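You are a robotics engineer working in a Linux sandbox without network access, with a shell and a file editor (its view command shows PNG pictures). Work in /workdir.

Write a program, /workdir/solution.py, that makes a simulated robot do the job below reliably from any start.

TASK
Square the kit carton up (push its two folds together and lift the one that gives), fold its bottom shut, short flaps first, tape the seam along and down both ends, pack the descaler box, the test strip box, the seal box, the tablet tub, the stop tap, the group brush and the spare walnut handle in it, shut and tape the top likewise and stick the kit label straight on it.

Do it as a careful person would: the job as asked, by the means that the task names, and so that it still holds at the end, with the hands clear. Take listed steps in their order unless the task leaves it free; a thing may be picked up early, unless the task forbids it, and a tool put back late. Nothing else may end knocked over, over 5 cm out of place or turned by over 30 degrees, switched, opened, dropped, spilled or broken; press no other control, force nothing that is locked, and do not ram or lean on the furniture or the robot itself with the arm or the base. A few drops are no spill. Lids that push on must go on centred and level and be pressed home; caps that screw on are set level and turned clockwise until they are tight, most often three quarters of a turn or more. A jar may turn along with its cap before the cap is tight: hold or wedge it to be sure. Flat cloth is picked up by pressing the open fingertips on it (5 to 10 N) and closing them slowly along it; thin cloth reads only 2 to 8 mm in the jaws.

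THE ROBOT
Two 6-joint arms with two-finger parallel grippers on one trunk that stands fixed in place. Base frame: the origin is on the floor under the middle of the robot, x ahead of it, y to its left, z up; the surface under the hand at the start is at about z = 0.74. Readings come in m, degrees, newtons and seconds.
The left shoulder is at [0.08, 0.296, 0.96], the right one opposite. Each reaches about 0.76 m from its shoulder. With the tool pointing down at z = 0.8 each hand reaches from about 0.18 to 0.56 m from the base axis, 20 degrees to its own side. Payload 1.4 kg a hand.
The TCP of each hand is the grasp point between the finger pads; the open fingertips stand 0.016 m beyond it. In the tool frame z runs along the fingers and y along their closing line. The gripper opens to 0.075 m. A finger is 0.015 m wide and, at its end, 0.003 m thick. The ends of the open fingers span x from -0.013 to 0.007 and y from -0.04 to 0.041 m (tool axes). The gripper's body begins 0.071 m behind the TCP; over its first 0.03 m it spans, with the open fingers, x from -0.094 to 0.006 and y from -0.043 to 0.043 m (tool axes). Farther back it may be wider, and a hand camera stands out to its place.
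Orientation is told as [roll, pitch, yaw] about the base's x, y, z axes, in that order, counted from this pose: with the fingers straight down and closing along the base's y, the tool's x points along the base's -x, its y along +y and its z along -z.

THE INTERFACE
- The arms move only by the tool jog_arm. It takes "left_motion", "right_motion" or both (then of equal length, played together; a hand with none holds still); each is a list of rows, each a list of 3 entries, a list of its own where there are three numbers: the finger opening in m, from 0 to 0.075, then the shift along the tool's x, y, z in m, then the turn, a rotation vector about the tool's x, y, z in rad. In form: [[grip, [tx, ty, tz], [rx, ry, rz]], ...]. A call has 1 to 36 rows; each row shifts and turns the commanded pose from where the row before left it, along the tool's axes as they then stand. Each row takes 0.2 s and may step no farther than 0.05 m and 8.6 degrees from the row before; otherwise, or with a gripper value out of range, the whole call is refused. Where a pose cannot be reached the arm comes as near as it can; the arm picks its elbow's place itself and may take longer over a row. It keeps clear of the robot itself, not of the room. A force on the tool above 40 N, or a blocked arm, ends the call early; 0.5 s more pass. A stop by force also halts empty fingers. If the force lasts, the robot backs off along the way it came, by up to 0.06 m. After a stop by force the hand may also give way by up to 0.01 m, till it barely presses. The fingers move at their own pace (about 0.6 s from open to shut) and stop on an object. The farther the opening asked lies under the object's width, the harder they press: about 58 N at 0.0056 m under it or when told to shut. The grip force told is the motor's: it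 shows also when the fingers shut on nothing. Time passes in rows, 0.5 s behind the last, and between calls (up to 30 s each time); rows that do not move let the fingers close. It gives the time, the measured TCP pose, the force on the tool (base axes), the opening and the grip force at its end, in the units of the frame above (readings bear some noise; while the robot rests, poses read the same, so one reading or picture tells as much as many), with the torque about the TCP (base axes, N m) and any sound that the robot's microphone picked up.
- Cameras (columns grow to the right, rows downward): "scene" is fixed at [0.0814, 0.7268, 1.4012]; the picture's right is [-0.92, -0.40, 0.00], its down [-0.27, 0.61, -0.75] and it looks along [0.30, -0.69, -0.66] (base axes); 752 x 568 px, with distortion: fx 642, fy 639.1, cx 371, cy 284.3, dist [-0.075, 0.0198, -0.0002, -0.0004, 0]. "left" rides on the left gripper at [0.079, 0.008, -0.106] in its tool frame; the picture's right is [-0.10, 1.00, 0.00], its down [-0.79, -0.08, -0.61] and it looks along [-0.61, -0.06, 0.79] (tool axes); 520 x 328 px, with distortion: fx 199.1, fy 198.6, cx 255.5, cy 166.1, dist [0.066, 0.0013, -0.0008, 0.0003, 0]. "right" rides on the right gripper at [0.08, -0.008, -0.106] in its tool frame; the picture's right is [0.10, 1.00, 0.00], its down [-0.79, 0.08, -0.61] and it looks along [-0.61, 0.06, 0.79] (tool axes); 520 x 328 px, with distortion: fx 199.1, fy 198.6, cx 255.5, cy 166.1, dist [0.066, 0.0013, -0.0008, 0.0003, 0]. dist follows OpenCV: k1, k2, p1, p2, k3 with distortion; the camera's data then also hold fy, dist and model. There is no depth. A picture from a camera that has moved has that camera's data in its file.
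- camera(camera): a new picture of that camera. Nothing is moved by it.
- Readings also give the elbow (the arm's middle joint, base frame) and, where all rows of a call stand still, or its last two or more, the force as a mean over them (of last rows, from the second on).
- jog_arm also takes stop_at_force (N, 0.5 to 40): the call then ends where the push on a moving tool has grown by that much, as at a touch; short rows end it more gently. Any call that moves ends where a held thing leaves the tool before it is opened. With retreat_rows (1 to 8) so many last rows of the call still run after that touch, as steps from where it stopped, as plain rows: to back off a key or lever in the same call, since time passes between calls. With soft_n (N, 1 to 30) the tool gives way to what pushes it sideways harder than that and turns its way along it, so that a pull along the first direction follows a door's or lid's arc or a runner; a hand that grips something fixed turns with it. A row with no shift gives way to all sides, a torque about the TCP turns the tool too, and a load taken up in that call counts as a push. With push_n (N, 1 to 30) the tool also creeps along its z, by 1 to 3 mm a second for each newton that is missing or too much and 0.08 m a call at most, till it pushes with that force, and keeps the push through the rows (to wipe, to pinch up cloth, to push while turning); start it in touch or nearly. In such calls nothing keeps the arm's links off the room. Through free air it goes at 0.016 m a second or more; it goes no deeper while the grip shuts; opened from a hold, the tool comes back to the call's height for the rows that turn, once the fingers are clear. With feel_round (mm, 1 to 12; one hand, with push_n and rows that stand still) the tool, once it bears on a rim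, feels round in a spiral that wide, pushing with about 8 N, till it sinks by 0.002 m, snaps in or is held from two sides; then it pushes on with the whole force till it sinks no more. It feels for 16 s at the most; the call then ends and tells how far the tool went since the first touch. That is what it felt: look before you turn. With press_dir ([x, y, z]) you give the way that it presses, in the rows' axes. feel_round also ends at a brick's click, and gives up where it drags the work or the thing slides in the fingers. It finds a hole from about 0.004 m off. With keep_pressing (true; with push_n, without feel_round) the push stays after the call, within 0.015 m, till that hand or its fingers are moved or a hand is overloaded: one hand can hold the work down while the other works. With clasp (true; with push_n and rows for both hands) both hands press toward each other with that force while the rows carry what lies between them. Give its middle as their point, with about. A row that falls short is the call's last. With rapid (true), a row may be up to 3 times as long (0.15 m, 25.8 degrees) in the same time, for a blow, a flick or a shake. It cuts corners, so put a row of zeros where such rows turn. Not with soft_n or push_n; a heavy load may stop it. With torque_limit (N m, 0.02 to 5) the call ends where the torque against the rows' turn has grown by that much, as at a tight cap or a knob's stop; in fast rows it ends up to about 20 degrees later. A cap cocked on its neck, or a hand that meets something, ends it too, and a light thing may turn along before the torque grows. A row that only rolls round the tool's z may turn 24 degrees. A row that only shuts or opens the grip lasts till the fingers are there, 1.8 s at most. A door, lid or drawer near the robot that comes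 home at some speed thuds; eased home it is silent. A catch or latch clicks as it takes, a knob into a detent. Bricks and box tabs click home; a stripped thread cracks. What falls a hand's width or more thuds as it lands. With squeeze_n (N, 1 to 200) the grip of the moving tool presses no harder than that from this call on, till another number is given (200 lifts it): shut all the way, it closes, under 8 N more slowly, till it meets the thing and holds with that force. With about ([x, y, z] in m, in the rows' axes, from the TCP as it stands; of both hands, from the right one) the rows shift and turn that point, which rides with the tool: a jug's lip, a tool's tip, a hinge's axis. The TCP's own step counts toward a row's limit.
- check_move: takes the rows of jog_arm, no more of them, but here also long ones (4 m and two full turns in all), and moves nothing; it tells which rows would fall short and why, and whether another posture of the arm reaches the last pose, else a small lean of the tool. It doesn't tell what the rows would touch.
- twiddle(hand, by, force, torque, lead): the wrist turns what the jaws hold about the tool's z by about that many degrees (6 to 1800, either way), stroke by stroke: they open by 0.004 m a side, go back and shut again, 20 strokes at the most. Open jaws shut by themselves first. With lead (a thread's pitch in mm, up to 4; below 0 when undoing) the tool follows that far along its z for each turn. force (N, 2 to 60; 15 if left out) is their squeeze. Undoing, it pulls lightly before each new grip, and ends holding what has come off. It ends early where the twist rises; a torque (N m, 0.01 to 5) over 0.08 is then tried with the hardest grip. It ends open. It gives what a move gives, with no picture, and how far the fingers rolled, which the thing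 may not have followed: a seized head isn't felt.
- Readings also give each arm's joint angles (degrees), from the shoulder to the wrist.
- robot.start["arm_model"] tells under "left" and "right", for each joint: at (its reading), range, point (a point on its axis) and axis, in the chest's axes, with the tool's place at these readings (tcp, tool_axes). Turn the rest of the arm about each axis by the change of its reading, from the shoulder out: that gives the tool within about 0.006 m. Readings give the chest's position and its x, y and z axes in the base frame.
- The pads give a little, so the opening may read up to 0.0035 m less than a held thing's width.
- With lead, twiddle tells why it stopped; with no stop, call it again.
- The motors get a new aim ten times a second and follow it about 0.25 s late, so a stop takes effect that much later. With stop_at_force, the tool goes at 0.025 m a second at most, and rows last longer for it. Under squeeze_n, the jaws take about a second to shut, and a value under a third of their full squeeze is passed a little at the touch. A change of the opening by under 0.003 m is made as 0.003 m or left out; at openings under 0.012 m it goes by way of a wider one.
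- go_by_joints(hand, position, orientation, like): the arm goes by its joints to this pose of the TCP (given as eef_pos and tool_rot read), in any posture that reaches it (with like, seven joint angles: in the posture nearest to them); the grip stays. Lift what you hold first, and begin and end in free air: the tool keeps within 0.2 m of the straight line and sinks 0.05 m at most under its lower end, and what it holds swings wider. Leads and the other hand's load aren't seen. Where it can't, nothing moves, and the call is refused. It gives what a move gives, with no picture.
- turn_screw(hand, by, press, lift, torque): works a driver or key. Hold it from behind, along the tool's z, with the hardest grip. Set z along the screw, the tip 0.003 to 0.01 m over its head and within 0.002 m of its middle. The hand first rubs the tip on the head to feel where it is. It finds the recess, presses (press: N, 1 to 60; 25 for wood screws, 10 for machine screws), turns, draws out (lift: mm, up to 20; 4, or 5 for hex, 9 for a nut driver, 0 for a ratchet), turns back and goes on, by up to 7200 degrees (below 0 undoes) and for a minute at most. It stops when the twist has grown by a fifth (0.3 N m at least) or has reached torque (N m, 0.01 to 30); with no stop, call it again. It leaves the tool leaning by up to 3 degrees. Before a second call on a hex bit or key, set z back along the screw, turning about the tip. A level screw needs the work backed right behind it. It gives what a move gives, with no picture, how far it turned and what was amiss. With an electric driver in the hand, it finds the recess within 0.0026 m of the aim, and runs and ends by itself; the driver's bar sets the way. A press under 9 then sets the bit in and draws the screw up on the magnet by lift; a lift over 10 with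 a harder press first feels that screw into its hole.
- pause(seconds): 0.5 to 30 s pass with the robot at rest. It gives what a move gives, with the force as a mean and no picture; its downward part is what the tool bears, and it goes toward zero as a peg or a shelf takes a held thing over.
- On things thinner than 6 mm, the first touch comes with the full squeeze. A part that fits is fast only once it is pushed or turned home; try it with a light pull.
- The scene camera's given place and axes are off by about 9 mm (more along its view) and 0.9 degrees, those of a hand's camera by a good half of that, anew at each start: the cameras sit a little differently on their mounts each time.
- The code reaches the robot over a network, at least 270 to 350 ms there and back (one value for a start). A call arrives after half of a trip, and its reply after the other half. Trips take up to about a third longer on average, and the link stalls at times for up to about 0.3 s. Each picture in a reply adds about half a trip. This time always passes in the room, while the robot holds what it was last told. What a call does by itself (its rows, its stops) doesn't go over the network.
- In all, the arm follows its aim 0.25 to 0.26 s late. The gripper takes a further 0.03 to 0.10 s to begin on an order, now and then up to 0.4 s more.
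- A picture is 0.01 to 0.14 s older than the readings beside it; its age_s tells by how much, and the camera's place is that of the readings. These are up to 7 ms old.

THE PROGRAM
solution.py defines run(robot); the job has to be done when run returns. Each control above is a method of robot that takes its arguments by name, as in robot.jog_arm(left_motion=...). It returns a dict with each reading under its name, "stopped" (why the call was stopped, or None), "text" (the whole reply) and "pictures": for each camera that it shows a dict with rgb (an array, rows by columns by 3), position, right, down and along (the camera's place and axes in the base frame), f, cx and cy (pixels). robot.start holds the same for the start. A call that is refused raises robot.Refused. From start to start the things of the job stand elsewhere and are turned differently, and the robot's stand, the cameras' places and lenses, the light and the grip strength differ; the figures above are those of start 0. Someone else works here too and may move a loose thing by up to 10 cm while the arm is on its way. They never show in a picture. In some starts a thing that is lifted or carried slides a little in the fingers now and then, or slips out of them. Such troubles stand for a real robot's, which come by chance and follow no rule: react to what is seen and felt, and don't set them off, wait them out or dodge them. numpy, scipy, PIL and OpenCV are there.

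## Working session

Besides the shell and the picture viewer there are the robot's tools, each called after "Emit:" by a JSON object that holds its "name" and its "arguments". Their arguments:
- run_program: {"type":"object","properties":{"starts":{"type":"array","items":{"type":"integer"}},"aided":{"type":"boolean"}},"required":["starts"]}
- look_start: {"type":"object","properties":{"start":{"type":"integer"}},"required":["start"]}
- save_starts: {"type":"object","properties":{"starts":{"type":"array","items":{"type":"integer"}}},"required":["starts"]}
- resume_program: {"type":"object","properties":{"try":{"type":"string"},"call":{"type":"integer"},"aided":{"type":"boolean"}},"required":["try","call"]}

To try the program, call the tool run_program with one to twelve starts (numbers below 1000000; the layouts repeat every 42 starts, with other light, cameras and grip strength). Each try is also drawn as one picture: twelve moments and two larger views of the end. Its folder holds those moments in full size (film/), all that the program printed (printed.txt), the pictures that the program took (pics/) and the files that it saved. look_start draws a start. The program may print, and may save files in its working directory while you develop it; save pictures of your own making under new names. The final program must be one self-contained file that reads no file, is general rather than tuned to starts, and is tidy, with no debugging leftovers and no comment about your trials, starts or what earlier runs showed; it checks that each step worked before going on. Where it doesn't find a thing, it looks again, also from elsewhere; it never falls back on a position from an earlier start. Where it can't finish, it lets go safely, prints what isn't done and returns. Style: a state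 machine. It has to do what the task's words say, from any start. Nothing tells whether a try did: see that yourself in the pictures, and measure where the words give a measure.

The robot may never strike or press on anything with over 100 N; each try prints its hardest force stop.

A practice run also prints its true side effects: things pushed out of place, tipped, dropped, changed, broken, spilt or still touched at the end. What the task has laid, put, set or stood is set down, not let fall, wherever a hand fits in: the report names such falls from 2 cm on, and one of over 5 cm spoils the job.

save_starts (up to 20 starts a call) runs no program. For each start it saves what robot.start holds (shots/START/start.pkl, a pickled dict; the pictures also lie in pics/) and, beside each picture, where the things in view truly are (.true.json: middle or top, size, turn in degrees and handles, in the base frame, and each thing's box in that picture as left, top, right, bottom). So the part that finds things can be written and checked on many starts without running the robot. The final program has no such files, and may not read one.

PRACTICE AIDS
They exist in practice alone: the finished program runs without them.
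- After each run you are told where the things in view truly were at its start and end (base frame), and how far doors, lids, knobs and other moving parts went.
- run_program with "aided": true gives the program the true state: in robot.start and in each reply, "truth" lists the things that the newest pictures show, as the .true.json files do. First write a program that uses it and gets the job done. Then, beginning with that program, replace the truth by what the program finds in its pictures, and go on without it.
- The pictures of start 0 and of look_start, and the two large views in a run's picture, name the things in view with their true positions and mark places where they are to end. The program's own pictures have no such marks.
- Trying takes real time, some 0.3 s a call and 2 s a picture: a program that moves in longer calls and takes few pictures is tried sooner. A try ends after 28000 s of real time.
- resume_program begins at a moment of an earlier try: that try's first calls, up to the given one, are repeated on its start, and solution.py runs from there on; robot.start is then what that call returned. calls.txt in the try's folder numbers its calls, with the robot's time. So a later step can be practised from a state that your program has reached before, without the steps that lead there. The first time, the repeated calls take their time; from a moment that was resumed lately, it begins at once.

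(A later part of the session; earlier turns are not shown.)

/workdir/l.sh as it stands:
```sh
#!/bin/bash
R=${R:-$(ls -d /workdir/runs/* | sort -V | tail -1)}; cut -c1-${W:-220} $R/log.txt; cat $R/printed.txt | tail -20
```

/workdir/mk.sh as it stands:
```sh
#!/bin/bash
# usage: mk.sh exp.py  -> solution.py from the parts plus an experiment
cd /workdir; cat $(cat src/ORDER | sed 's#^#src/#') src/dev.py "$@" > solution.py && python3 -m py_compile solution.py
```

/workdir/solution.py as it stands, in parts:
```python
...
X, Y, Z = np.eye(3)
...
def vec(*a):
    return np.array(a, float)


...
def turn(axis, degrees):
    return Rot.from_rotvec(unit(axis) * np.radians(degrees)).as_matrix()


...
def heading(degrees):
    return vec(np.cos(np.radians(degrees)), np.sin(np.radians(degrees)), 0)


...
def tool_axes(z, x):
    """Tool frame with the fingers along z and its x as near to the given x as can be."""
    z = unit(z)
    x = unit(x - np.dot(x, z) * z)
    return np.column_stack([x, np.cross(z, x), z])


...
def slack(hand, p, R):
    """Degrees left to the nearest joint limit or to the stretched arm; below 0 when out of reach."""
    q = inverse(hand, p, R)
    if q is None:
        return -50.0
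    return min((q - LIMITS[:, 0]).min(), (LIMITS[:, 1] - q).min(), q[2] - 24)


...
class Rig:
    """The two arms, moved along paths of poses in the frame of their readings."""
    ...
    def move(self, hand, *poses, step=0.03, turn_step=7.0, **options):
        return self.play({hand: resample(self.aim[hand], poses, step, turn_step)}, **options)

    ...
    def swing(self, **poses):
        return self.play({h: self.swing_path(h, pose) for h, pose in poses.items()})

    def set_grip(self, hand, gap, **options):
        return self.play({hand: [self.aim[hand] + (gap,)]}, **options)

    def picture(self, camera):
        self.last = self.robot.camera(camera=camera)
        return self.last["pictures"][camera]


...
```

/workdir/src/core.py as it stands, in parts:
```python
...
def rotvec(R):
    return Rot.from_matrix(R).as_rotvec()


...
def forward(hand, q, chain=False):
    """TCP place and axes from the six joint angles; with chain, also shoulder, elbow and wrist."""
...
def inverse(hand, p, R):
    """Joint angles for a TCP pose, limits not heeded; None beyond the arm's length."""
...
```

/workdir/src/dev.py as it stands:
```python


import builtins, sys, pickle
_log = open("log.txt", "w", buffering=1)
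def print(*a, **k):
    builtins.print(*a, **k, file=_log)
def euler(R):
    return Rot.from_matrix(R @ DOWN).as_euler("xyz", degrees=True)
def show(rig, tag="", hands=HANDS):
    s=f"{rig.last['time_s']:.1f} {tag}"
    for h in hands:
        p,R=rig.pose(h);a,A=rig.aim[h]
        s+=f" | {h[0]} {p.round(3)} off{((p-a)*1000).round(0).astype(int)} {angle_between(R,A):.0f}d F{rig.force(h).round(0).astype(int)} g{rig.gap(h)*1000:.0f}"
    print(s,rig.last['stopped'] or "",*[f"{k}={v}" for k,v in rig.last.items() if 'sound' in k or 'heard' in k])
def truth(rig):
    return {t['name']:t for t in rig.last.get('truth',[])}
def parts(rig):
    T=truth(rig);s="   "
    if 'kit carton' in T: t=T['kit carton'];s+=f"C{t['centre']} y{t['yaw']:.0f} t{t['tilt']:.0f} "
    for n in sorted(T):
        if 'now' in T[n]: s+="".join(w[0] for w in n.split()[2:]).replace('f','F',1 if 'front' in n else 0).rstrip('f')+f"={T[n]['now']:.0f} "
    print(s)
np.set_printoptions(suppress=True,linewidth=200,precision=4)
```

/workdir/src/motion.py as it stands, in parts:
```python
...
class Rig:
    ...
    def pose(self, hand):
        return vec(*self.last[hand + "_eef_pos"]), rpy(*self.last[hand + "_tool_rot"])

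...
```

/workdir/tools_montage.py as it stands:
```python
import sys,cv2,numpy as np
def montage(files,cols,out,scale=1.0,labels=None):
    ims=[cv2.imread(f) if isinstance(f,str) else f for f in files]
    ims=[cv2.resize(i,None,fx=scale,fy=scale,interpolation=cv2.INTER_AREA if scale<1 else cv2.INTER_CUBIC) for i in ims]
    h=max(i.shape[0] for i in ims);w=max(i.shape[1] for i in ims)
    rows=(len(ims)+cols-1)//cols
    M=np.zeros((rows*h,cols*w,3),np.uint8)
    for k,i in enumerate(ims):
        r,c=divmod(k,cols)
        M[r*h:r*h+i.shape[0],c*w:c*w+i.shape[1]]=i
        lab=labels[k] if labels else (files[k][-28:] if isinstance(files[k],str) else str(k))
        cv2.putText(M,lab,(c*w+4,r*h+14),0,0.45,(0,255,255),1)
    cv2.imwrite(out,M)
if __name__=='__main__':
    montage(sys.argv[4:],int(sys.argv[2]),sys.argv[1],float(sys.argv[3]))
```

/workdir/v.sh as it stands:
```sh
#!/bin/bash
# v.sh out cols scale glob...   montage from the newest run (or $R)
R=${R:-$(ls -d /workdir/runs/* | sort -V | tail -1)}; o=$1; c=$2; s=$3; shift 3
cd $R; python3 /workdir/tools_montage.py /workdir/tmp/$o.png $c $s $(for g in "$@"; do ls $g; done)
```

View /workdir/tmp/a.png

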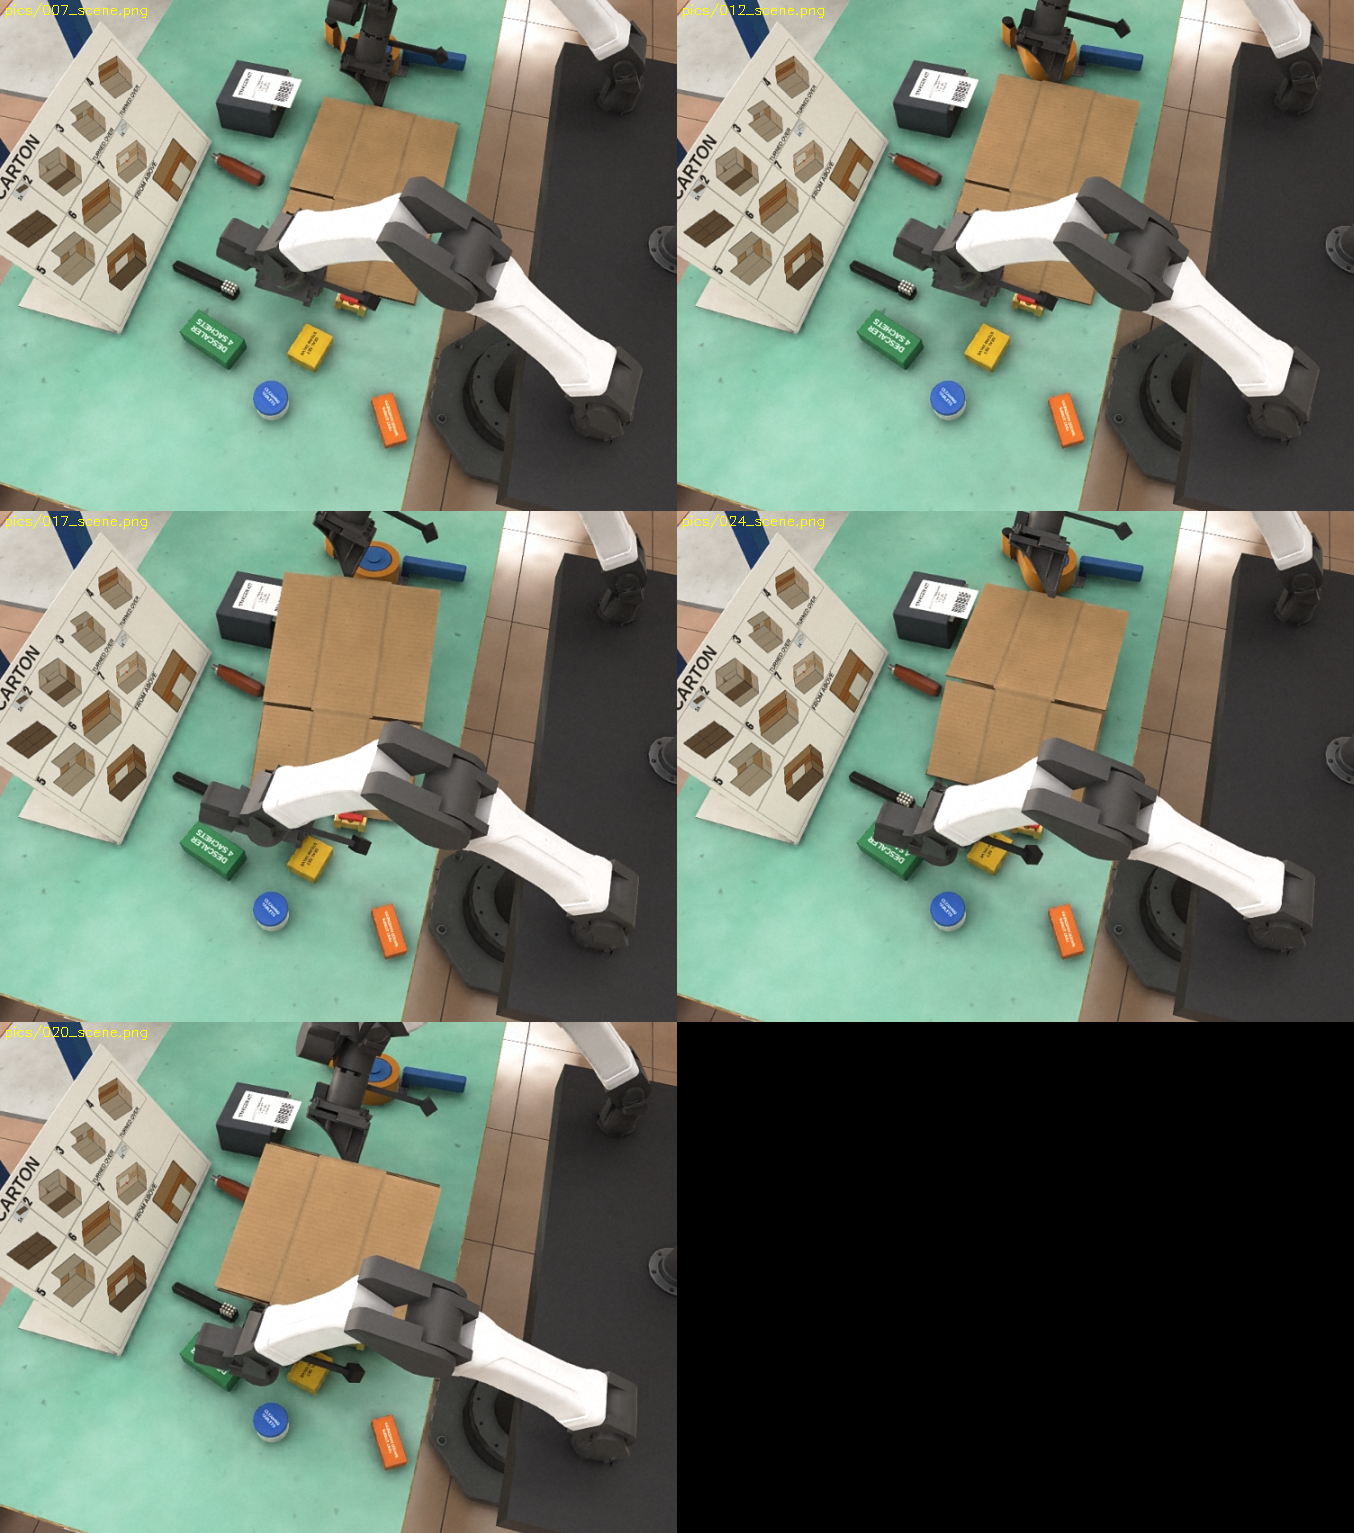

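```bash
cd /workdir
cat >> src/dev.py <<'E'
def lookat(hand,target,dist,az,el,roll=0):
    """tool pose whose camera looks at target (upper part of picture), from azimuth az (direction of view) and elevation el"""
    v=np.cos(np.radians(el))*heading(az)-np.sin(np.radians(el))*Z
    R=turn(v,roll)@tool_axes(v,-Z if el<80 else -heading(az))@turn(Y,12)
    cam=target-dist*v
    return cam-R@vec(0.08,0,-0.106),R
E
cat > exp/e3.py <<'E'
def run(robot):
    rig=Rig(robot)
    g=truth(rig)['blue tape gun'];G=turn(Z,g['yaw']);hp=vec(*g['handles'][0])
    t=np.radians(40)
    Rt=tool_axes(vec(np.sin(t),0,-np.cos(t)),-X); pt=vec(0.025,0,-0.006)   # tool in gun frame (origin handle centre)
    roller=vec(0.235,-0.033,0)
    P=(hp+G@pt,G@Rt)
    rig.swing(right=(P[0]+0.08*Z,P[1]),left=lookat('left',vec(0.47,-0.12,0.8),0.25,-50,25))
    rig.move('right',P,step=0.015);show(rig);rig.picture('right')
    rig.set_grip('right',0);show(rig,'grip');rig.picture('right')
    rig.move('right',(P[0]+0.10*Z,P[1]),step=0.015);rig.last=robot.pause(seconds=1);show(rig,'lift');print(rig.last['right_wrist_torque'],truth(rig).get('blue tape gun'))
    def gun(p,alpha,az=180):
        u=heading(az);a=np.radians(alpha)
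        xg=-(np.cos(a)*u+np.sin(a)*Z);zg=np.cross(Z,u)
        G=np.column_stack([xg,np.cross(zg,xg),zg])
        return p+G@(pt-roller),G@Rt
    az=200;u=heading(az);p0=vec(0.55,-0.08,0.754+0.0115)
    print([slack('right',*gun(p0+d*u+h*Z,a,az)) for d,h,a in[(0,0.06,50),(0,0,50),(0.15,0,50),(0.15,0,90),(0.15,0,130)]])
    rig.swing(right=gun(p0+0.06*Z,50,az));show(rig,'up');print(rig.last['right_wrist_torque'],truth(rig).get('blue tape gun'))
    rig.picture('left');rig.picture('right');rig.picture('scene')
    for h in (0.03,0.01,-0.01,-0.03):
        rig.move('right',gun(p0+h*Z,50,az),step=0.01);show(rig,str(h),['right']);print(rig.last['right_wrist_torque'],truth(rig).get('blue tape gun'))
    rig.picture('left')
    for d in (0.04,0.08,0.13):
        rig.move('right',gun(p0+d*u-0.03*Z,50,az),step=0.01);show(rig,str(d),['right']);parts(rig)
        rig.picture('left')
    rig.picture('scene');print(rig.last['text'][-600:],[t['name'] for t in rig.last['truth']])
E
./mk.sh exp/e3.py
```

```text
(no output)
```

Emit:
{"name": "run_program", "arguments": {"starts": [6], "aided": true}}

```text
start 6: the program ran to its end; ended at 32 s after 23 calls; force stops 0; side effects: wk gun is still touched; picture: runs/006_start6/film.png
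truly, at the start (base frame, m): kit carton middle [0.465, 0.025, 0.742], turned -90.0 degrees; descaler box middle [0.628, 0.293, 0.757], turned -19.0 degrees; kit carton inside top [0.42, 0.025, 0.828], turned -90.0 degrees; test strip box middle [0.329, 0.345, 0.751], turned -60.0 degrees; seal box middle [0.475, 0.264, 0.753], turned 76.0 degrees; tablet tub middle [0.507, 0.365, 0.759], turned 149.0 degrees; stop tap middle [0.431, 0.173, 0.758], turned -6.0 degrees; group brush middle [0.683, 0.19, 0.755], turned 168.0 degrees; spare walnut handle middle [0.71, -0.046, 0.754], turned -17.0 degrees; kit label middle [0.695, -0.2, 0.815], turned -90.0 degrees; blue tape gun middle [0.493, -0.396, 0.769], turned 2.0 degrees; kit carton right bottom flap middle [0.375, -0.18, 0.745], turned to -0.0 degrees (shut 90.0, open 0.0); kit carton back bottom flap middle [0.371, -0.145, 0.752], turned to 0.0 degrees (shut 90.0, open 0.0); kit carton right wall middle [0.465, -0.18, 0.745], turned to 2.0 degrees (shut 90.0, open 0.0); kit carton back wall middle [0.465, -0.145, 0.752], turned to 178.0 degrees (shut 90.0, open 0.0)
truly, at the end (base frame, m): kit carton middle [0.465, 0.025, 0.742], turned -90.0 degrees; descaler box middle [0.628, 0.293, 0.757], turned -19.0 degrees; kit carton inside top [0.42, 0.025, 0.828], turned -90.0 degrees; test strip box middle [0.329, 0.345, 0.751], turned -60.0 degrees; seal box middle [0.475, 0.264, 0.753], turned 76.0 degrees; tablet tub middle [0.507, 0.365, 0.759], turned 149.0 degrees; stop tap middle [0.431, 0.173, 0.758], turned -6.0 degrees; group brush middle [0.683, 0.19, 0.755], turned 168.0 degrees; spare walnut handle middle [0.71, -0.046, 0.754], turned -17.0 degrees; kit label middle [0.695, -0.2, 0.815], turned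 -90.0 degrees; blue tape gun middle [0.395, -0.115, 0.89], turned 21.0 degrees; kit carton back bottom flap middle [0.371, -0.145, 0.752], turned to 0.0 degrees (shut 90.0, open 0.0); kit carton back wall middle [0.465, -0.145, 0.752], turned to 178.0 degrees (shut 90.0, open 0.0); kit carton front bottom flap middle [0.371, 0.025, 0.742], turned to 0.0 degrees (shut 90.0, open 0.0); kit carton left bottom flap middle [0.375, 0.06, 0.749], turned to 0.0 degrees (shut 90.0, open 0.0); kit carton left wall middle [0.465, 0.06, 0.749], turned to 2.0 degrees (shut 90.0, open 0.0)
truly, parts that move: kit carton right bottom flap turns from 90 (shut) to 0 (open) degrees: -0 at the start, -0 to -0 on the way, -0 at the end; kit carton back bottom flap turns from 90 (shut) to 0 (open) degrees: 0 at the start, 0 to 0 on the way, 0 at the end; kit carton right wall turns from 90 (shut) to 0 (open) degrees: 2 at the start, 2 to 2 on the way, 2 at the end; kit carton back wall turns from 90 (shut) to 0 (open) degrees: 178 at the start, 178 to 178 on the way, 178 at the end; kit carton front bottom flap turns from 90 (shut) to 0 (open) degrees: 0 at the start, 0 to 0 on the way, 0 at the end; kit carton left bottom flap turns from 90 (shut) to 0 (open) degrees: 0 at the start, 0 to 0 on the way, 0 at the end; kit carton left wall turns from 90 (shut) to 0 (open) degrees: 2 at the start, 2 to 2 on the way, 2 at the end
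```

```bash
cd /workdir; ./l.sh; R=$(ls -d runs/* | tail -1); rm $R/pics/000*; ./v.sh a 3 1.2 'pics/*_left.png' 'pics/*_right.png'; ./v.sh b 2 1 'pics/*_scene.png'
```

```text
6.4  | l [ 0.41  -0.047  0.908] off[0 1 2] 0d F[0 0 0] g75 | r [ 0.427 -0.418  0.764] off[ 1 -2  1] 0d F[ 0 -1  1] g75 
8.4 grip | l [ 0.409 -0.047  0.908] off[0 1 2] 0d F[0 0 0] g75 | r [ 0.427 -0.415  0.766] off[1 1 3] 1d F[-1  0  2] g22 
12.9 lift | l [ 0.41  -0.047  0.908] off[0 1 2] 0d F[0 0 1] g75 | r [ 0.4   -0.409  0.838] off[-26   7 -25] 7d F[ 0  0 -5] g22 
[-0.1, 0.36, 0.01] {'name': 'blue tape gun', 'centre': [0.466, -0.395, 0.829], 'size': [0.307, 0.125, 0.058], 'yaw': 3.0, 'tilt': 7, 'foot_top_z': [0.781, 0.878], 'handles': [[0.375, -0.417, 0.841]]}
[np.float64(29.681832471631957), np.float64(29.681832471631957), np.float64(27.605069503190563), np.float64(1.6229798944623894), -50.0]
16.4 up | l [ 0.41  -0.047  0.908] off[0 2 2] 0d F[0 0 0] g75 | r [ 0.44  -0.116  0.983] off[ -5  -4 -24] 6d F[ 3 -1 -3] g22 
[-0.2, 0.39, 0.04] {'name': 'blue tape gun', 'centre': [0.48, -0.078, 0.941], 'size': [0.307, 0.125, 0.058], 'yaw': 21.0, 'tilt': 89, 'foot_top_z': [0.784, 1.097], 'handles': [[0.41, -0.106, 0.999]]}
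19.6 0.03 | r [ 0.439 -0.117  0.954] off[ -6  -5 -23] 7d F[-1  0 -3] g22 
[-0.18, 0.34, -0.02] {'name': 'blue tape gun', 'centre': [0.481, -0.078, 0.909], 'size': [0.307, 0.125, 0.058], 'yaw': 20.0, 'tilt': 88, 'foot_top_z': [0.752, 1.066], 'handles': [[0.411, -0.104, 0.968]]}
21.0 0.01 | r [ 0.442 -0.115  0.943] off[ -3  -3 -14] 4d F[-5  1 -1] g22 
[-0.07, 0.08, 0.0] {'name': 'blue tape gun', 'centre': [0.486, -0.076, 0.902], 'size': [0.307, 0.125, 0.058], 'yaw': 20.0, 'tilt': 88, 'foot_top_z': [0.747, 1.057], 'handles': [[0.413, -0.104, 0.957]]}
22.4 -0.01 | r [ 0.446 -0.114  0.935] off[ 2 -2 -2] 2d F[0 0 0] g22 
[-0.04, -0.01, -0.09] {'name': 'blue tape gun', 'centre': [0.491, -0.072, 0.898], 'size': [0.307, 0.125, 0.058], 'yaw': 22.0, 'tilt': 88, 'foot_top_z': [0.747, 1.049], 'handles': [[0.416, -0.102, 0.949]]}
23.9 -0.03 | r [ 0.45  -0.112  0.925] off[5 0 8] 3d F[0 0 1] g22 
[0.1, -0.18, -0.05] {'name': 'blue tape gun', 'centre': [0.495, -0.067, 0.893], 'size': [0.307, 0.125, 0.058], 'yaw': 24.0, 'tilt': 89, 'foot_top_z': [0.747, 1.04], 'handles': [[0.419, -0.1, 0.939]]}
26.4 0.04 | r [ 0.413 -0.123  0.923] off[6 3 6] 4d F[2 1 0] g22 
   C[0.465, 0.025, 0.742] y-90 t0 bb=0 bw=178 Fb=-0 lb=0 lw=2 
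28.6 0.08 | r [ 0.38  -0.139  0.923] off[11  1  5] 5d F[ 2  1 -2] g22 
   C[0.465, 0.025, 0.742] y-90 t0 bb=0 bw=178 Fb=0 lb=0 lw=2 
31.2 0.13 | r [ 0.344 -0.157  0.92 ] off[22 -1  3] 7d F[ 8  3 -2] g22 
   C[0.465, 0.025, 0.742] y-90 t0 bb=0 bw=178 Fb=0 lb=0 lw=2 
taken ['kit carton', 'descaler box', 'kit carton inside', 'test strip box', 'seal box', 'tablet tub', 'stop tap', 'group brush', 'spare walnut handle', 'kit label', 'blue tape gun', 'kit carton back bottom flap', 'kit ca
```

View /workdir/tmp/a.png

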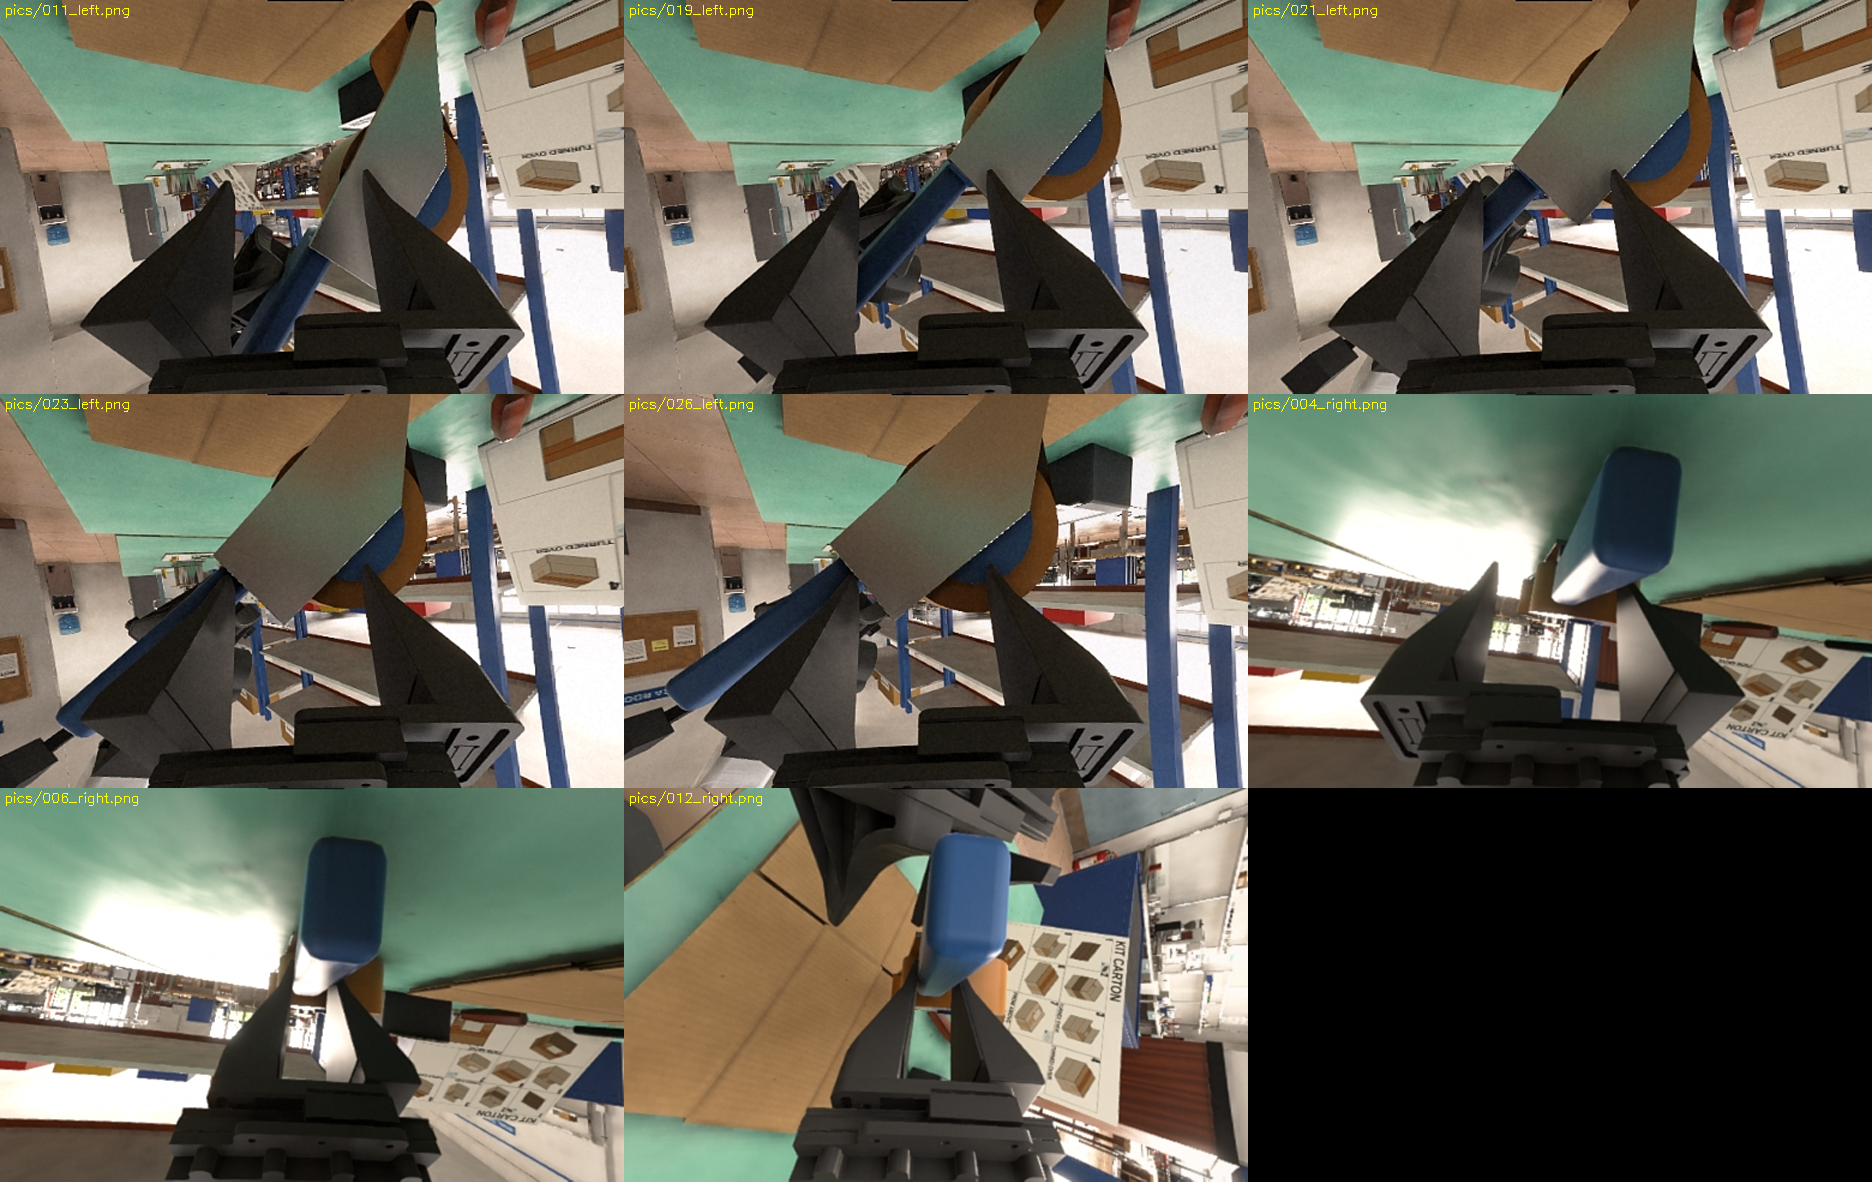

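```bash
cd /workdir; cat > crop.py <<'E'
import sys,cv2,glob,os,json,numpy as np
from tools_montage import montage
# crop.py out cols scale x y z halfwidth_m glob...   crop round a world point in each picture
out,cols,scale=sys.argv[1],int(sys.argv[2]),float(sys.argv[3]);P=np.array(list(map(float,sys.argv[4:7])));hw=float(sys.argv[7])
R=os.environ.get('R') or sorted(glob.glob('/workdir/runs/*'),key=lambda s:int(os.path.basename(s).split('_')[0]))[-1]
ims=[];labs=[]
for g in sys.argv[8:]:
  for f in sorted(glob.glob(R+'/pics/'+g+'.png'),key=lambda s:int(os.path.basename(s).split('_')[0])):
    if os.path.basename(f).startswith('000'): continue
    c=json.load(open(f[:-4]+'.json'));im=cv2.imread(f)
    d=P-c['position'];z=d@c['along'];x=int(c['cx']+c['f']*(d@c['right'])/z);y=int(c['cy']+c['f']*(d@c['down'])/z);r=max(20,min(260,int(abs(c['f']*hw/z))))
    x=int(np.clip(x,0,im.shape[1]));y=int(np.clip(y,0,im.shape[0]))
    B=cv2.copyMakeBorder(im,300,300,300,300,0)[300+y-r*3//4:300+y+r*3//4,300+x-r:300+x+r]
    if 'scene' not in f and c['down'][2]>0: B=cv2.rotate(B,cv2.ROTATE_180)
    ims.append(cv2.resize(B,(400,300),interpolation=cv2.INTER_CUBIC));labs.append(os.path.basename(f)[:-4])
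montage(ims,cols,'/workdir/tmp/'+out+'.png',scale,labs)
E
python3 crop.py a 2 1.5 0.48 -0.1 0.8 0.2 '*scene'
```

```text
(no output)
```

View /workdir/tmp/a.png

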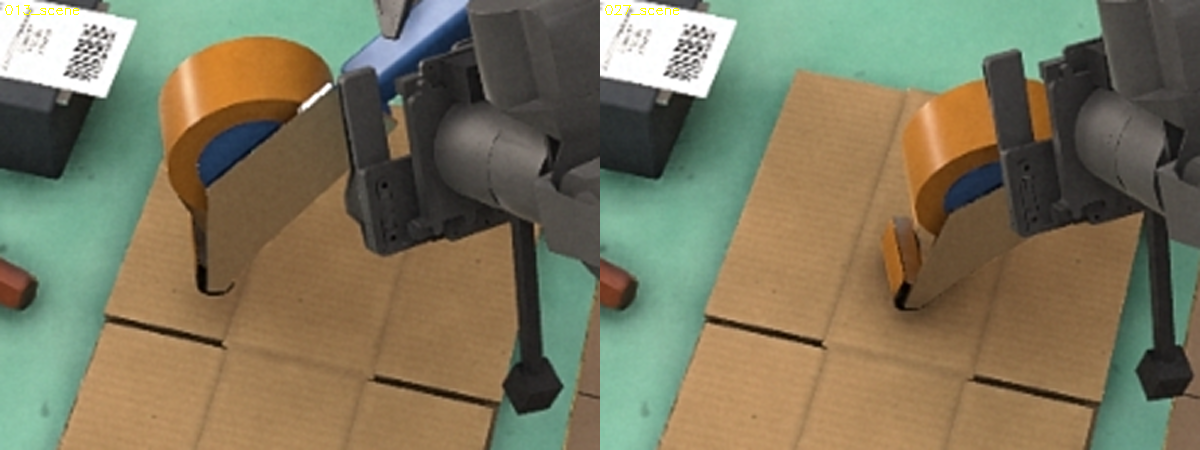

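```bash
cd /workdir; cat >> src/dev.py <<'E'
_play=Rig.play
_rec=open("rec.pkl","wb")
def _rplay(self,paths,**o):
    r=_play(self,paths,**o)
    pickle.dump(dict(aim=dict(self.aim),opt=o,**{k:v for k,v in self.last.items() if k not in('pictures','text')}),_rec);_rec.flush()
    return r
Rig.play=_rplay
E
cat >> src/core.py <<'E'


def jacobian(hand, q, point=None):
    """Motion of a point that rides with the tool (the TCP by default), and turn, per radian of each joint."""
    p, R = forward(hand, q)
    point = p if point is None else point
    local = R.T @ (point - p)
    columns = []
    for step in np.eye(6) * 0.05:
        p1, R1 = forward(hand, q + step)
        columns.append(np.r_[p1 + R1 @ local - point, rotvec(R1 @ R.T)] / np.radians(0.05))
    return np.array(columns).T


STIFFNESS = vec(80, 80, 80, 10, 10, 10)


def loaded(hand, pose, *loads):
    """The pose to ask for, so that the soft joints come to rest at the given pose while the hand
    exerts these (point, force) loads."""
    q = inverse(hand, *pose)
    torque = sum(jacobian(hand, q, point)[:3].T @ force for point, force in loads)
    return forward(hand, q + np.degrees(torque / STIFFNESS))
E
cat > exp/e4.py <<'E'
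def run(robot):
    rig=Rig(robot)
    g=truth(rig)['blue tape gun'];G=turn(Z,g['yaw']);hp=vec(*g['handles'][0])
    t=np.radians(40)
    Rt=tool_axes(vec(np.sin(t),0,-np.cos(t)),-X); pt=vec(0.025,0,-0.006)   # tool in gun frame (origin handle centre)
    roller=vec(0.235,-0.033,0);com=vec(0.115,0.01,0)
    P=(hp+G@pt,G@Rt)
    rig.swing(right=(P[0]+0.08*Z,P[1]),left=lookat('left',vec(0.50,-0.09,0.79),0.32,-80,30))
    rig.move('right',P,step=0.015)
    rig.set_grip('right',0)
    rig.move('right',(P[0]+0.13*Z,P[1]),step=0.015)
    def gun(p,alpha,F=0*Z,az=200):
        u=heading(az);a=np.radians(alpha)
        xg=-(np.cos(a)*u+np.sin(a)*Z);zg=np.cross(Z,u)
        G=np.column_stack([xg,np.cross(zg,xg),zg])
        return loaded('right',(p+G@(pt-roller),G@Rt),(p+G@(com-roller),4*Z),(p,F))
    def rep(tag):
        show(rig,tag,['right']);g=truth(rig).get('blue tape gun');p,R=rig.pose('right');G=R@Rt.T
        print('   roller',(p+G@(roller-pt)).round(4),'zg',G[:,2].round(2),'alpha',np.degrees(np.arcsin(-G[2,0])).round(0),g and (g['centre'],g['yaw'],g['tilt']))
    u=heading(200);p0=vec(0.56,-0.08,0.754+0.0115)
    rig.swing(right=gun(p0+0.06*Z,50));rep('up')
    rig.move('right',gun(p0+0.01*Z,50),step=0.01);rep('near');rig.picture('left')
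    for f in (3,6,10):
        rig.move('right',gun(p0,50,-f*Z),step=0.01);rep(str(f))
    rig.picture('left')
    for d,a in ((0.03,50),(0.06,30),(0.09,15),(0.12,45),(0.13,80)):
        rig.move('right',gun(p0+d*u,a,-10*Z+2*u),step=0.01,turn_step=3);rep(str(d));parts(rig)
        rig.picture('left')
    rig.picture('scene')
    rig.move('right',gun(p0+0.13*u+0.05*Z,80),step=0.01);rep('lift');rig.picture('left');rig.picture('scene')
E
./mk.sh exp/e4.py
```

```text
(no output)
```

Emit:
{"name": "run_program", "arguments": {"starts": [6], "aided": true}}

```text
start 6: the program ran to its end; ended at 42 s after 25 calls; force stops 0; side effects: wk gun is still touched; picture: runs/007_start6/film.png
truly, at the start (base frame, m): kit carton middle [0.465, 0.025, 0.742], turned -90.0 degrees; descaler box middle [0.628, 0.293, 0.757], turned -19.0 degrees; kit carton inside top [0.42, 0.025, 0.828], turned -90.0 degrees; test strip box middle [0.329, 0.345, 0.751], turned -60.0 degrees; seal box middle [0.475, 0.264, 0.753], turned 76.0 degrees; tablet tub middle [0.507, 0.365, 0.759], turned 149.0 degrees; stop tap middle [0.431, 0.173, 0.758], turned -6.0 degrees; group brush middle [0.683, 0.19, 0.755], turned 168.0 degrees; spare walnut handle middle [0.71, -0.046, 0.754], turned -17.0 degrees; kit label middle [0.695, -0.2, 0.815], turned -90.0 degrees; blue tape gun middle [0.493, -0.396, 0.769], turned 2.0 degrees; kit carton right bottom flap middle [0.375, -0.18, 0.745], turned to -0.0 degrees (shut 90.0, open 0.0); kit carton back bottom flap middle [0.371, -0.145, 0.752], turned to 0.0 degrees (shut 90.0, open 0.0); kit carton right wall middle [0.465, -0.18, 0.745], turned to 2.0 degrees (shut 90.0, open 0.0); kit carton back wall middle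 [0.465, -0.145, 0.752], turned to 178.0 degrees (shut 90.0, open 0.0)
truly, at the end (base frame, m): kit carton middle [0.465, 0.025, 0.742], turned -90.0 degrees; descaler box middle [0.628, 0.293, 0.757], turned -19.0 degrees; kit carton inside top [0.42, 0.025, 0.828], turned -90.0 degrees; test strip box middle [0.329, 0.345, 0.751], turned -60.0 degrees; seal box middle [0.475, 0.264, 0.753], turned 76.0 degrees; tablet tub middle [0.507, 0.365, 0.759], turned 149.0 degrees; stop tap middle [0.431, 0.173, 0.758], turned -6.0 degrees; group brush middle [0.683, 0.19, 0.755], turned 168.0 degrees; spare walnut handle middle [0.71, -0.046, 0.754], turned -17.0 degrees; kit label middle [0.695, -0.2, 0.815], turned -90.0 degrees; blue tape gun middle [0.446, -0.09, 0.951], turned 27.0 degrees; kit carton left wall middle [0.465, 0.06, 0.749], turned to 2.0 degrees (shut 90.0, open 0.0); kit carton left top flap middle [0.555, 0.06, 0.749], turned to 0.0 degrees (shut 90.0, open 0.0); kit carton left bottom flap middle [0.375, 0.06, 0.749], turned to 0.0 degrees (shut 90.0, open 0.0); kit carton front top flap middle [0.559, 0.025, 0.742], turned to 0.0 degrees (shut 90.0, open 0.0); kit carton front bottom flap middle [0.371, 0.025, 0.742], turned to 0.0 degrees (shut 90.0, open 0.0)
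truly, parts that move: kit carton right bottom flap turns from 90 (shut) to 0 (open) degrees: -0 at the start, -0 to -0 on the way, -0 at the end; kit carton back bottom flap turns from 90 (shut) to 0 (open) degrees: 0 at the start, 0 to 0 on the way, 0 at the end; kit carton right wall turns from 90 (shut) to 0 (open) degrees: 2 at the start, 2 to 2 on the way, 2 at the end; kit carton back wall turns from 90 (shut) to 0 (open) degrees: 178 at the start, 178 to 178 on the way, 178 at the end; kit carton left wall turns from 90 (shut) to 0 (open) degrees: 2 at the start, 2 to 2 on the way, 2 at the end; kit carton left top flap turns from 90 (shut) to 0 (open) degrees: 0 at the start, 0 to 0 on the way, 0 at the end; kit carton left bottom flap turns from 90 (shut) to 0 (open) degrees: 0 at the start, 0 to 0 on the way, 0 at the end; kit carton front top flap turns from 90 (shut) to 0 (open) degrees: 0 at the start, 0 to 0 on the way, 0 at the end
```

```bash
cd /workdir; ./l.sh; python3 crop.py a 5 0.95 0.49 -0.1 0.79 0.14 '*left' '*scene'
```

```text
13.5 up | r [ 0.452 -0.114  1.006] off[ -4  -5 -26] 7d F[-7  1 -5] g22 
   roller [ 0.5551 -0.0841  0.8221] zg [ 0.34 -0.94  0.01] alpha 51.0 ([0.493, -0.069, 0.97], 24.0, 90)
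15.6 near | r [ 0.453 -0.113  0.958] off[ -5  -4 -23] 7d F[ 0 -1 -3] g22 
   roller [ 0.5556 -0.0834  0.7745] zg [ 0.34 -0.94  0.01] alpha 51.0 ([0.493, -0.069, 0.922], 24.0, 90)
17.5 3 | r [ 0.45  -0.113  0.94 ] off[ -5  -2 -12] 4d F[ 2 -1 -2] g22 
   roller [ 0.5456 -0.0903  0.7519] zg [ 0.33 -0.94  0.02] alpha 53.0 ([0.49, -0.073, 0.901], 22.0, 89)
18.8 6 | r [ 0.451 -0.115  0.939] off[ 2 -1  6] 2d F[-2  0  1] g22 
   roller [ 0.5472 -0.0928  0.7507] zg [ 0.33 -0.95  0.02] alpha 54.0 ([0.491, -0.073, 0.901], 22.0, 89)
20.2 10 | r [ 0.451 -0.114  0.936] off[11  5 28] 9d F[-4  1  5] g22 
   roller [ 0.5468 -0.0931  0.7475] zg [ 0.32 -0.95  0.03] alpha 54.0 ([0.492, -0.073, 0.901], 23.0, 90)
22.6 0.03 | r [ 0.423 -0.123  0.937] off[22  6 30] 14d F[4 0 4] g22 
   roller [ 0.5165 -0.0985  0.7473] zg [ 0.32 -0.95  0.01] alpha 54.0 ([0.463, -0.079, 0.901], 24.0, 90)
   C[0.465, 0.025, 0.742] y-90 t0 bb=-0 bw=178 lt=0 lw=2 rb=0 
26.0 0.06 | r [ 0.338 -0.151  0.89 ] off[17  2 26] 14d F[2 2 3] g22 
   roller [ 0.4785 -0.1063  0.7366] zg [ 0.31 -0.95 -0.03] alpha 37.0 ([0.384, -0.104, 0.876], 24.0, 90)
   C[0.465, 0.025, 0.742] y-90 t0 bb=-0 bw=178 lw=2 rb=-0 rw=2 
28.9 0.09 | r [ 0.284 -0.169  0.845] off[ 9  0 18] 12d F[1 0 4] g22 
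   roller [ 0.4536 -0.1131  0.73  ] zg [ 0.31 -0.95 -0.06] alpha 24.0 ([0.332, -0.123, 0.849], 24.0, 90)
   C[0.465, 0.025, 0.742] y-90 t0 bb=0 lb=0 lt=0 lw=2 rb=-0 
32.3 0.12 | r [ 0.321 -0.159  0.929] off[20  4 24] 14d F[-2  2  4] g22 
   roller [ 0.4272 -0.1261  0.7479] zg [ 0.33 -0.95 -0.01] alpha 49.0 ([0.364, -0.116, 0.895], 24.0, 90)
   C[0.465, 0.025, 0.742] y-90 t0 bb=0 lb=0 lt=0 lw=2 rb=-0 
36.5 0.13 | r [ 0.43  -0.12   0.982] off[11 10 33] 10d F[-4  0  5] g22 
   roller [ 0.4357 -0.1181  0.7694] zg [ 0.34 -0.94 -0.03] alpha 79.0 ([0.449, -0.083, 0.916], 33.0, 94)
   C[0.465, 0.025, 0.742] y-90 t0 Fb=0 Ft=0 lb=0 lt=0 lw=2 
40.6 lift | r [ 0.43  -0.122  1.023] off[ -2  -7 -24] 5d F[ 7 -1 -3] g22 
   roller [ 0.4322 -0.1299  0.8104] zg [ 0.34 -0.94  0.01] alpha 81.0 ([0.446, -0.09, 0.951], 27.0, 91)
```

View /workdir/tmp/a.png

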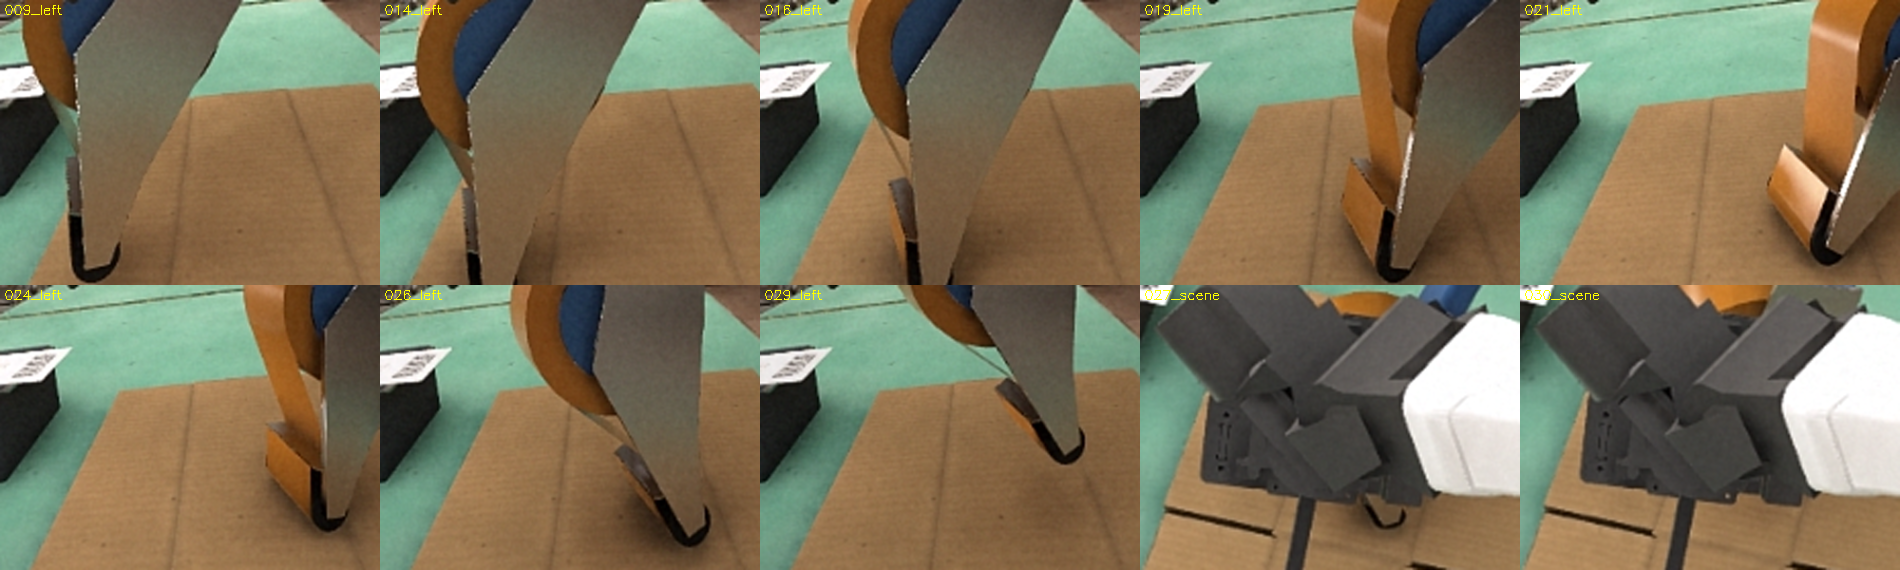

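```bash
cd /workdir; cat > recs.py <<'E'
import pickle,glob,os
def last_run(): return os.environ.get('R') or sorted(glob.glob('/workdir/runs/*'),key=lambda s:int(os.path.basename(s).split('_')[0]))[-1]
def load(run=None):
    f=open((run or last_run())+'/rec.pkl','rb');out=[]
    while True:
        try: out.append(pickle.load(f))
        except EOFError: return out
E
python3 - <<'E'
exec(open('src/core.py').read())
import recs
np.set_printoptions(suppress=True,precision=2,linewidth=150)
A=[];B=[]
for r in recs.load():
    h='right';q=np.delete(r[h+'_joint angles'],2);dq=inverse(h,*r['aim'][h])-q
    tau=-jacobian(h,q).T@np.r_[r[h+'_contact_force'],r[h+'_wrist_torque']]
    A.append(np.radians(dq));B.append(tau);print(dq,tau)
A=np.array(A);B=np.array(B);print((A*B).sum(0)/(A*A).sum(0))
E
```

```text
[ 0.15  0.23  0.25 -0.54 -0.38  0.03] [ 0.19 -0.01  0.1   0.08 -0.13  0.03]
[ 0.05  0.21  0.39 -0.76 -0.28  0.13] [-0.01  0.72  0.44  0.14  0.06 -0.02]
[ 0.15  0.31  0.29 -0.26  0.72 -0.17] [ 0.01  0.76  0.37  0.08  0.18 -0.12]
[ 0.05 -1.62 -1.43 -3.91 -1.18  0.43] [ 0.11 -2.22 -2.   -0.77 -0.35  0.04]
[ 0.18 -1.12 -1.   -3.54 -4.41  0.13] [-1.7  -1.71 -2.72 -1.15 -0.51  0.2 ]
[-0.02 -1.1  -0.41 -4.21 -4.41  0.03] [ 0.42 -1.6  -1.29 -0.51 -0.66 -0.16]
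[-0.12 -0.09 -0.41 -2.48 -3.09  0.23] [ 0.78 -1.1  -0.37 -0.1  -0.52 -0.21]
[ 0.08  0.87  0.36  0.02 -0.17  1.03] [-0.49  0.56 -0.08 -0.08  0.36  0.17]
[-0.02  2.08  1.09  3.79  3.56  1.86] [-0.95  2.51  0.91  0.24  1.27  0.44]
[-0.05  1.59  1.77  7.28  4.96  2.68] [0.69 2.36 2.8  1.52 0.63 0.52]
[-0.06  1.89  1.46  6.59  5.22  3.3 ] [-0.09  1.87  2.21  1.32  0.78  0.57]
[-0.11  1.52  1.04  5.21  5.12  3.32] [0.26 1.68 1.25 0.98 1.08 0.46]
[0.24 1.09 1.29 6.19 7.01 3.49] [-0.81  1.83  1.21  0.74  1.25  0.72]
[0.22 2.12 0.86 2.05 7.54 1.47] [-0.76  2.4   0.8  -0.37  0.92  0.41]
[ 0.17 -1.22 -1.45  0.09 -4.39 -0.11] [ 1.56 -1.85  0.09  0.91 -0.61 -0.39]
[-120.98   71.98   69.11    9.59    9.21   10.66]
```

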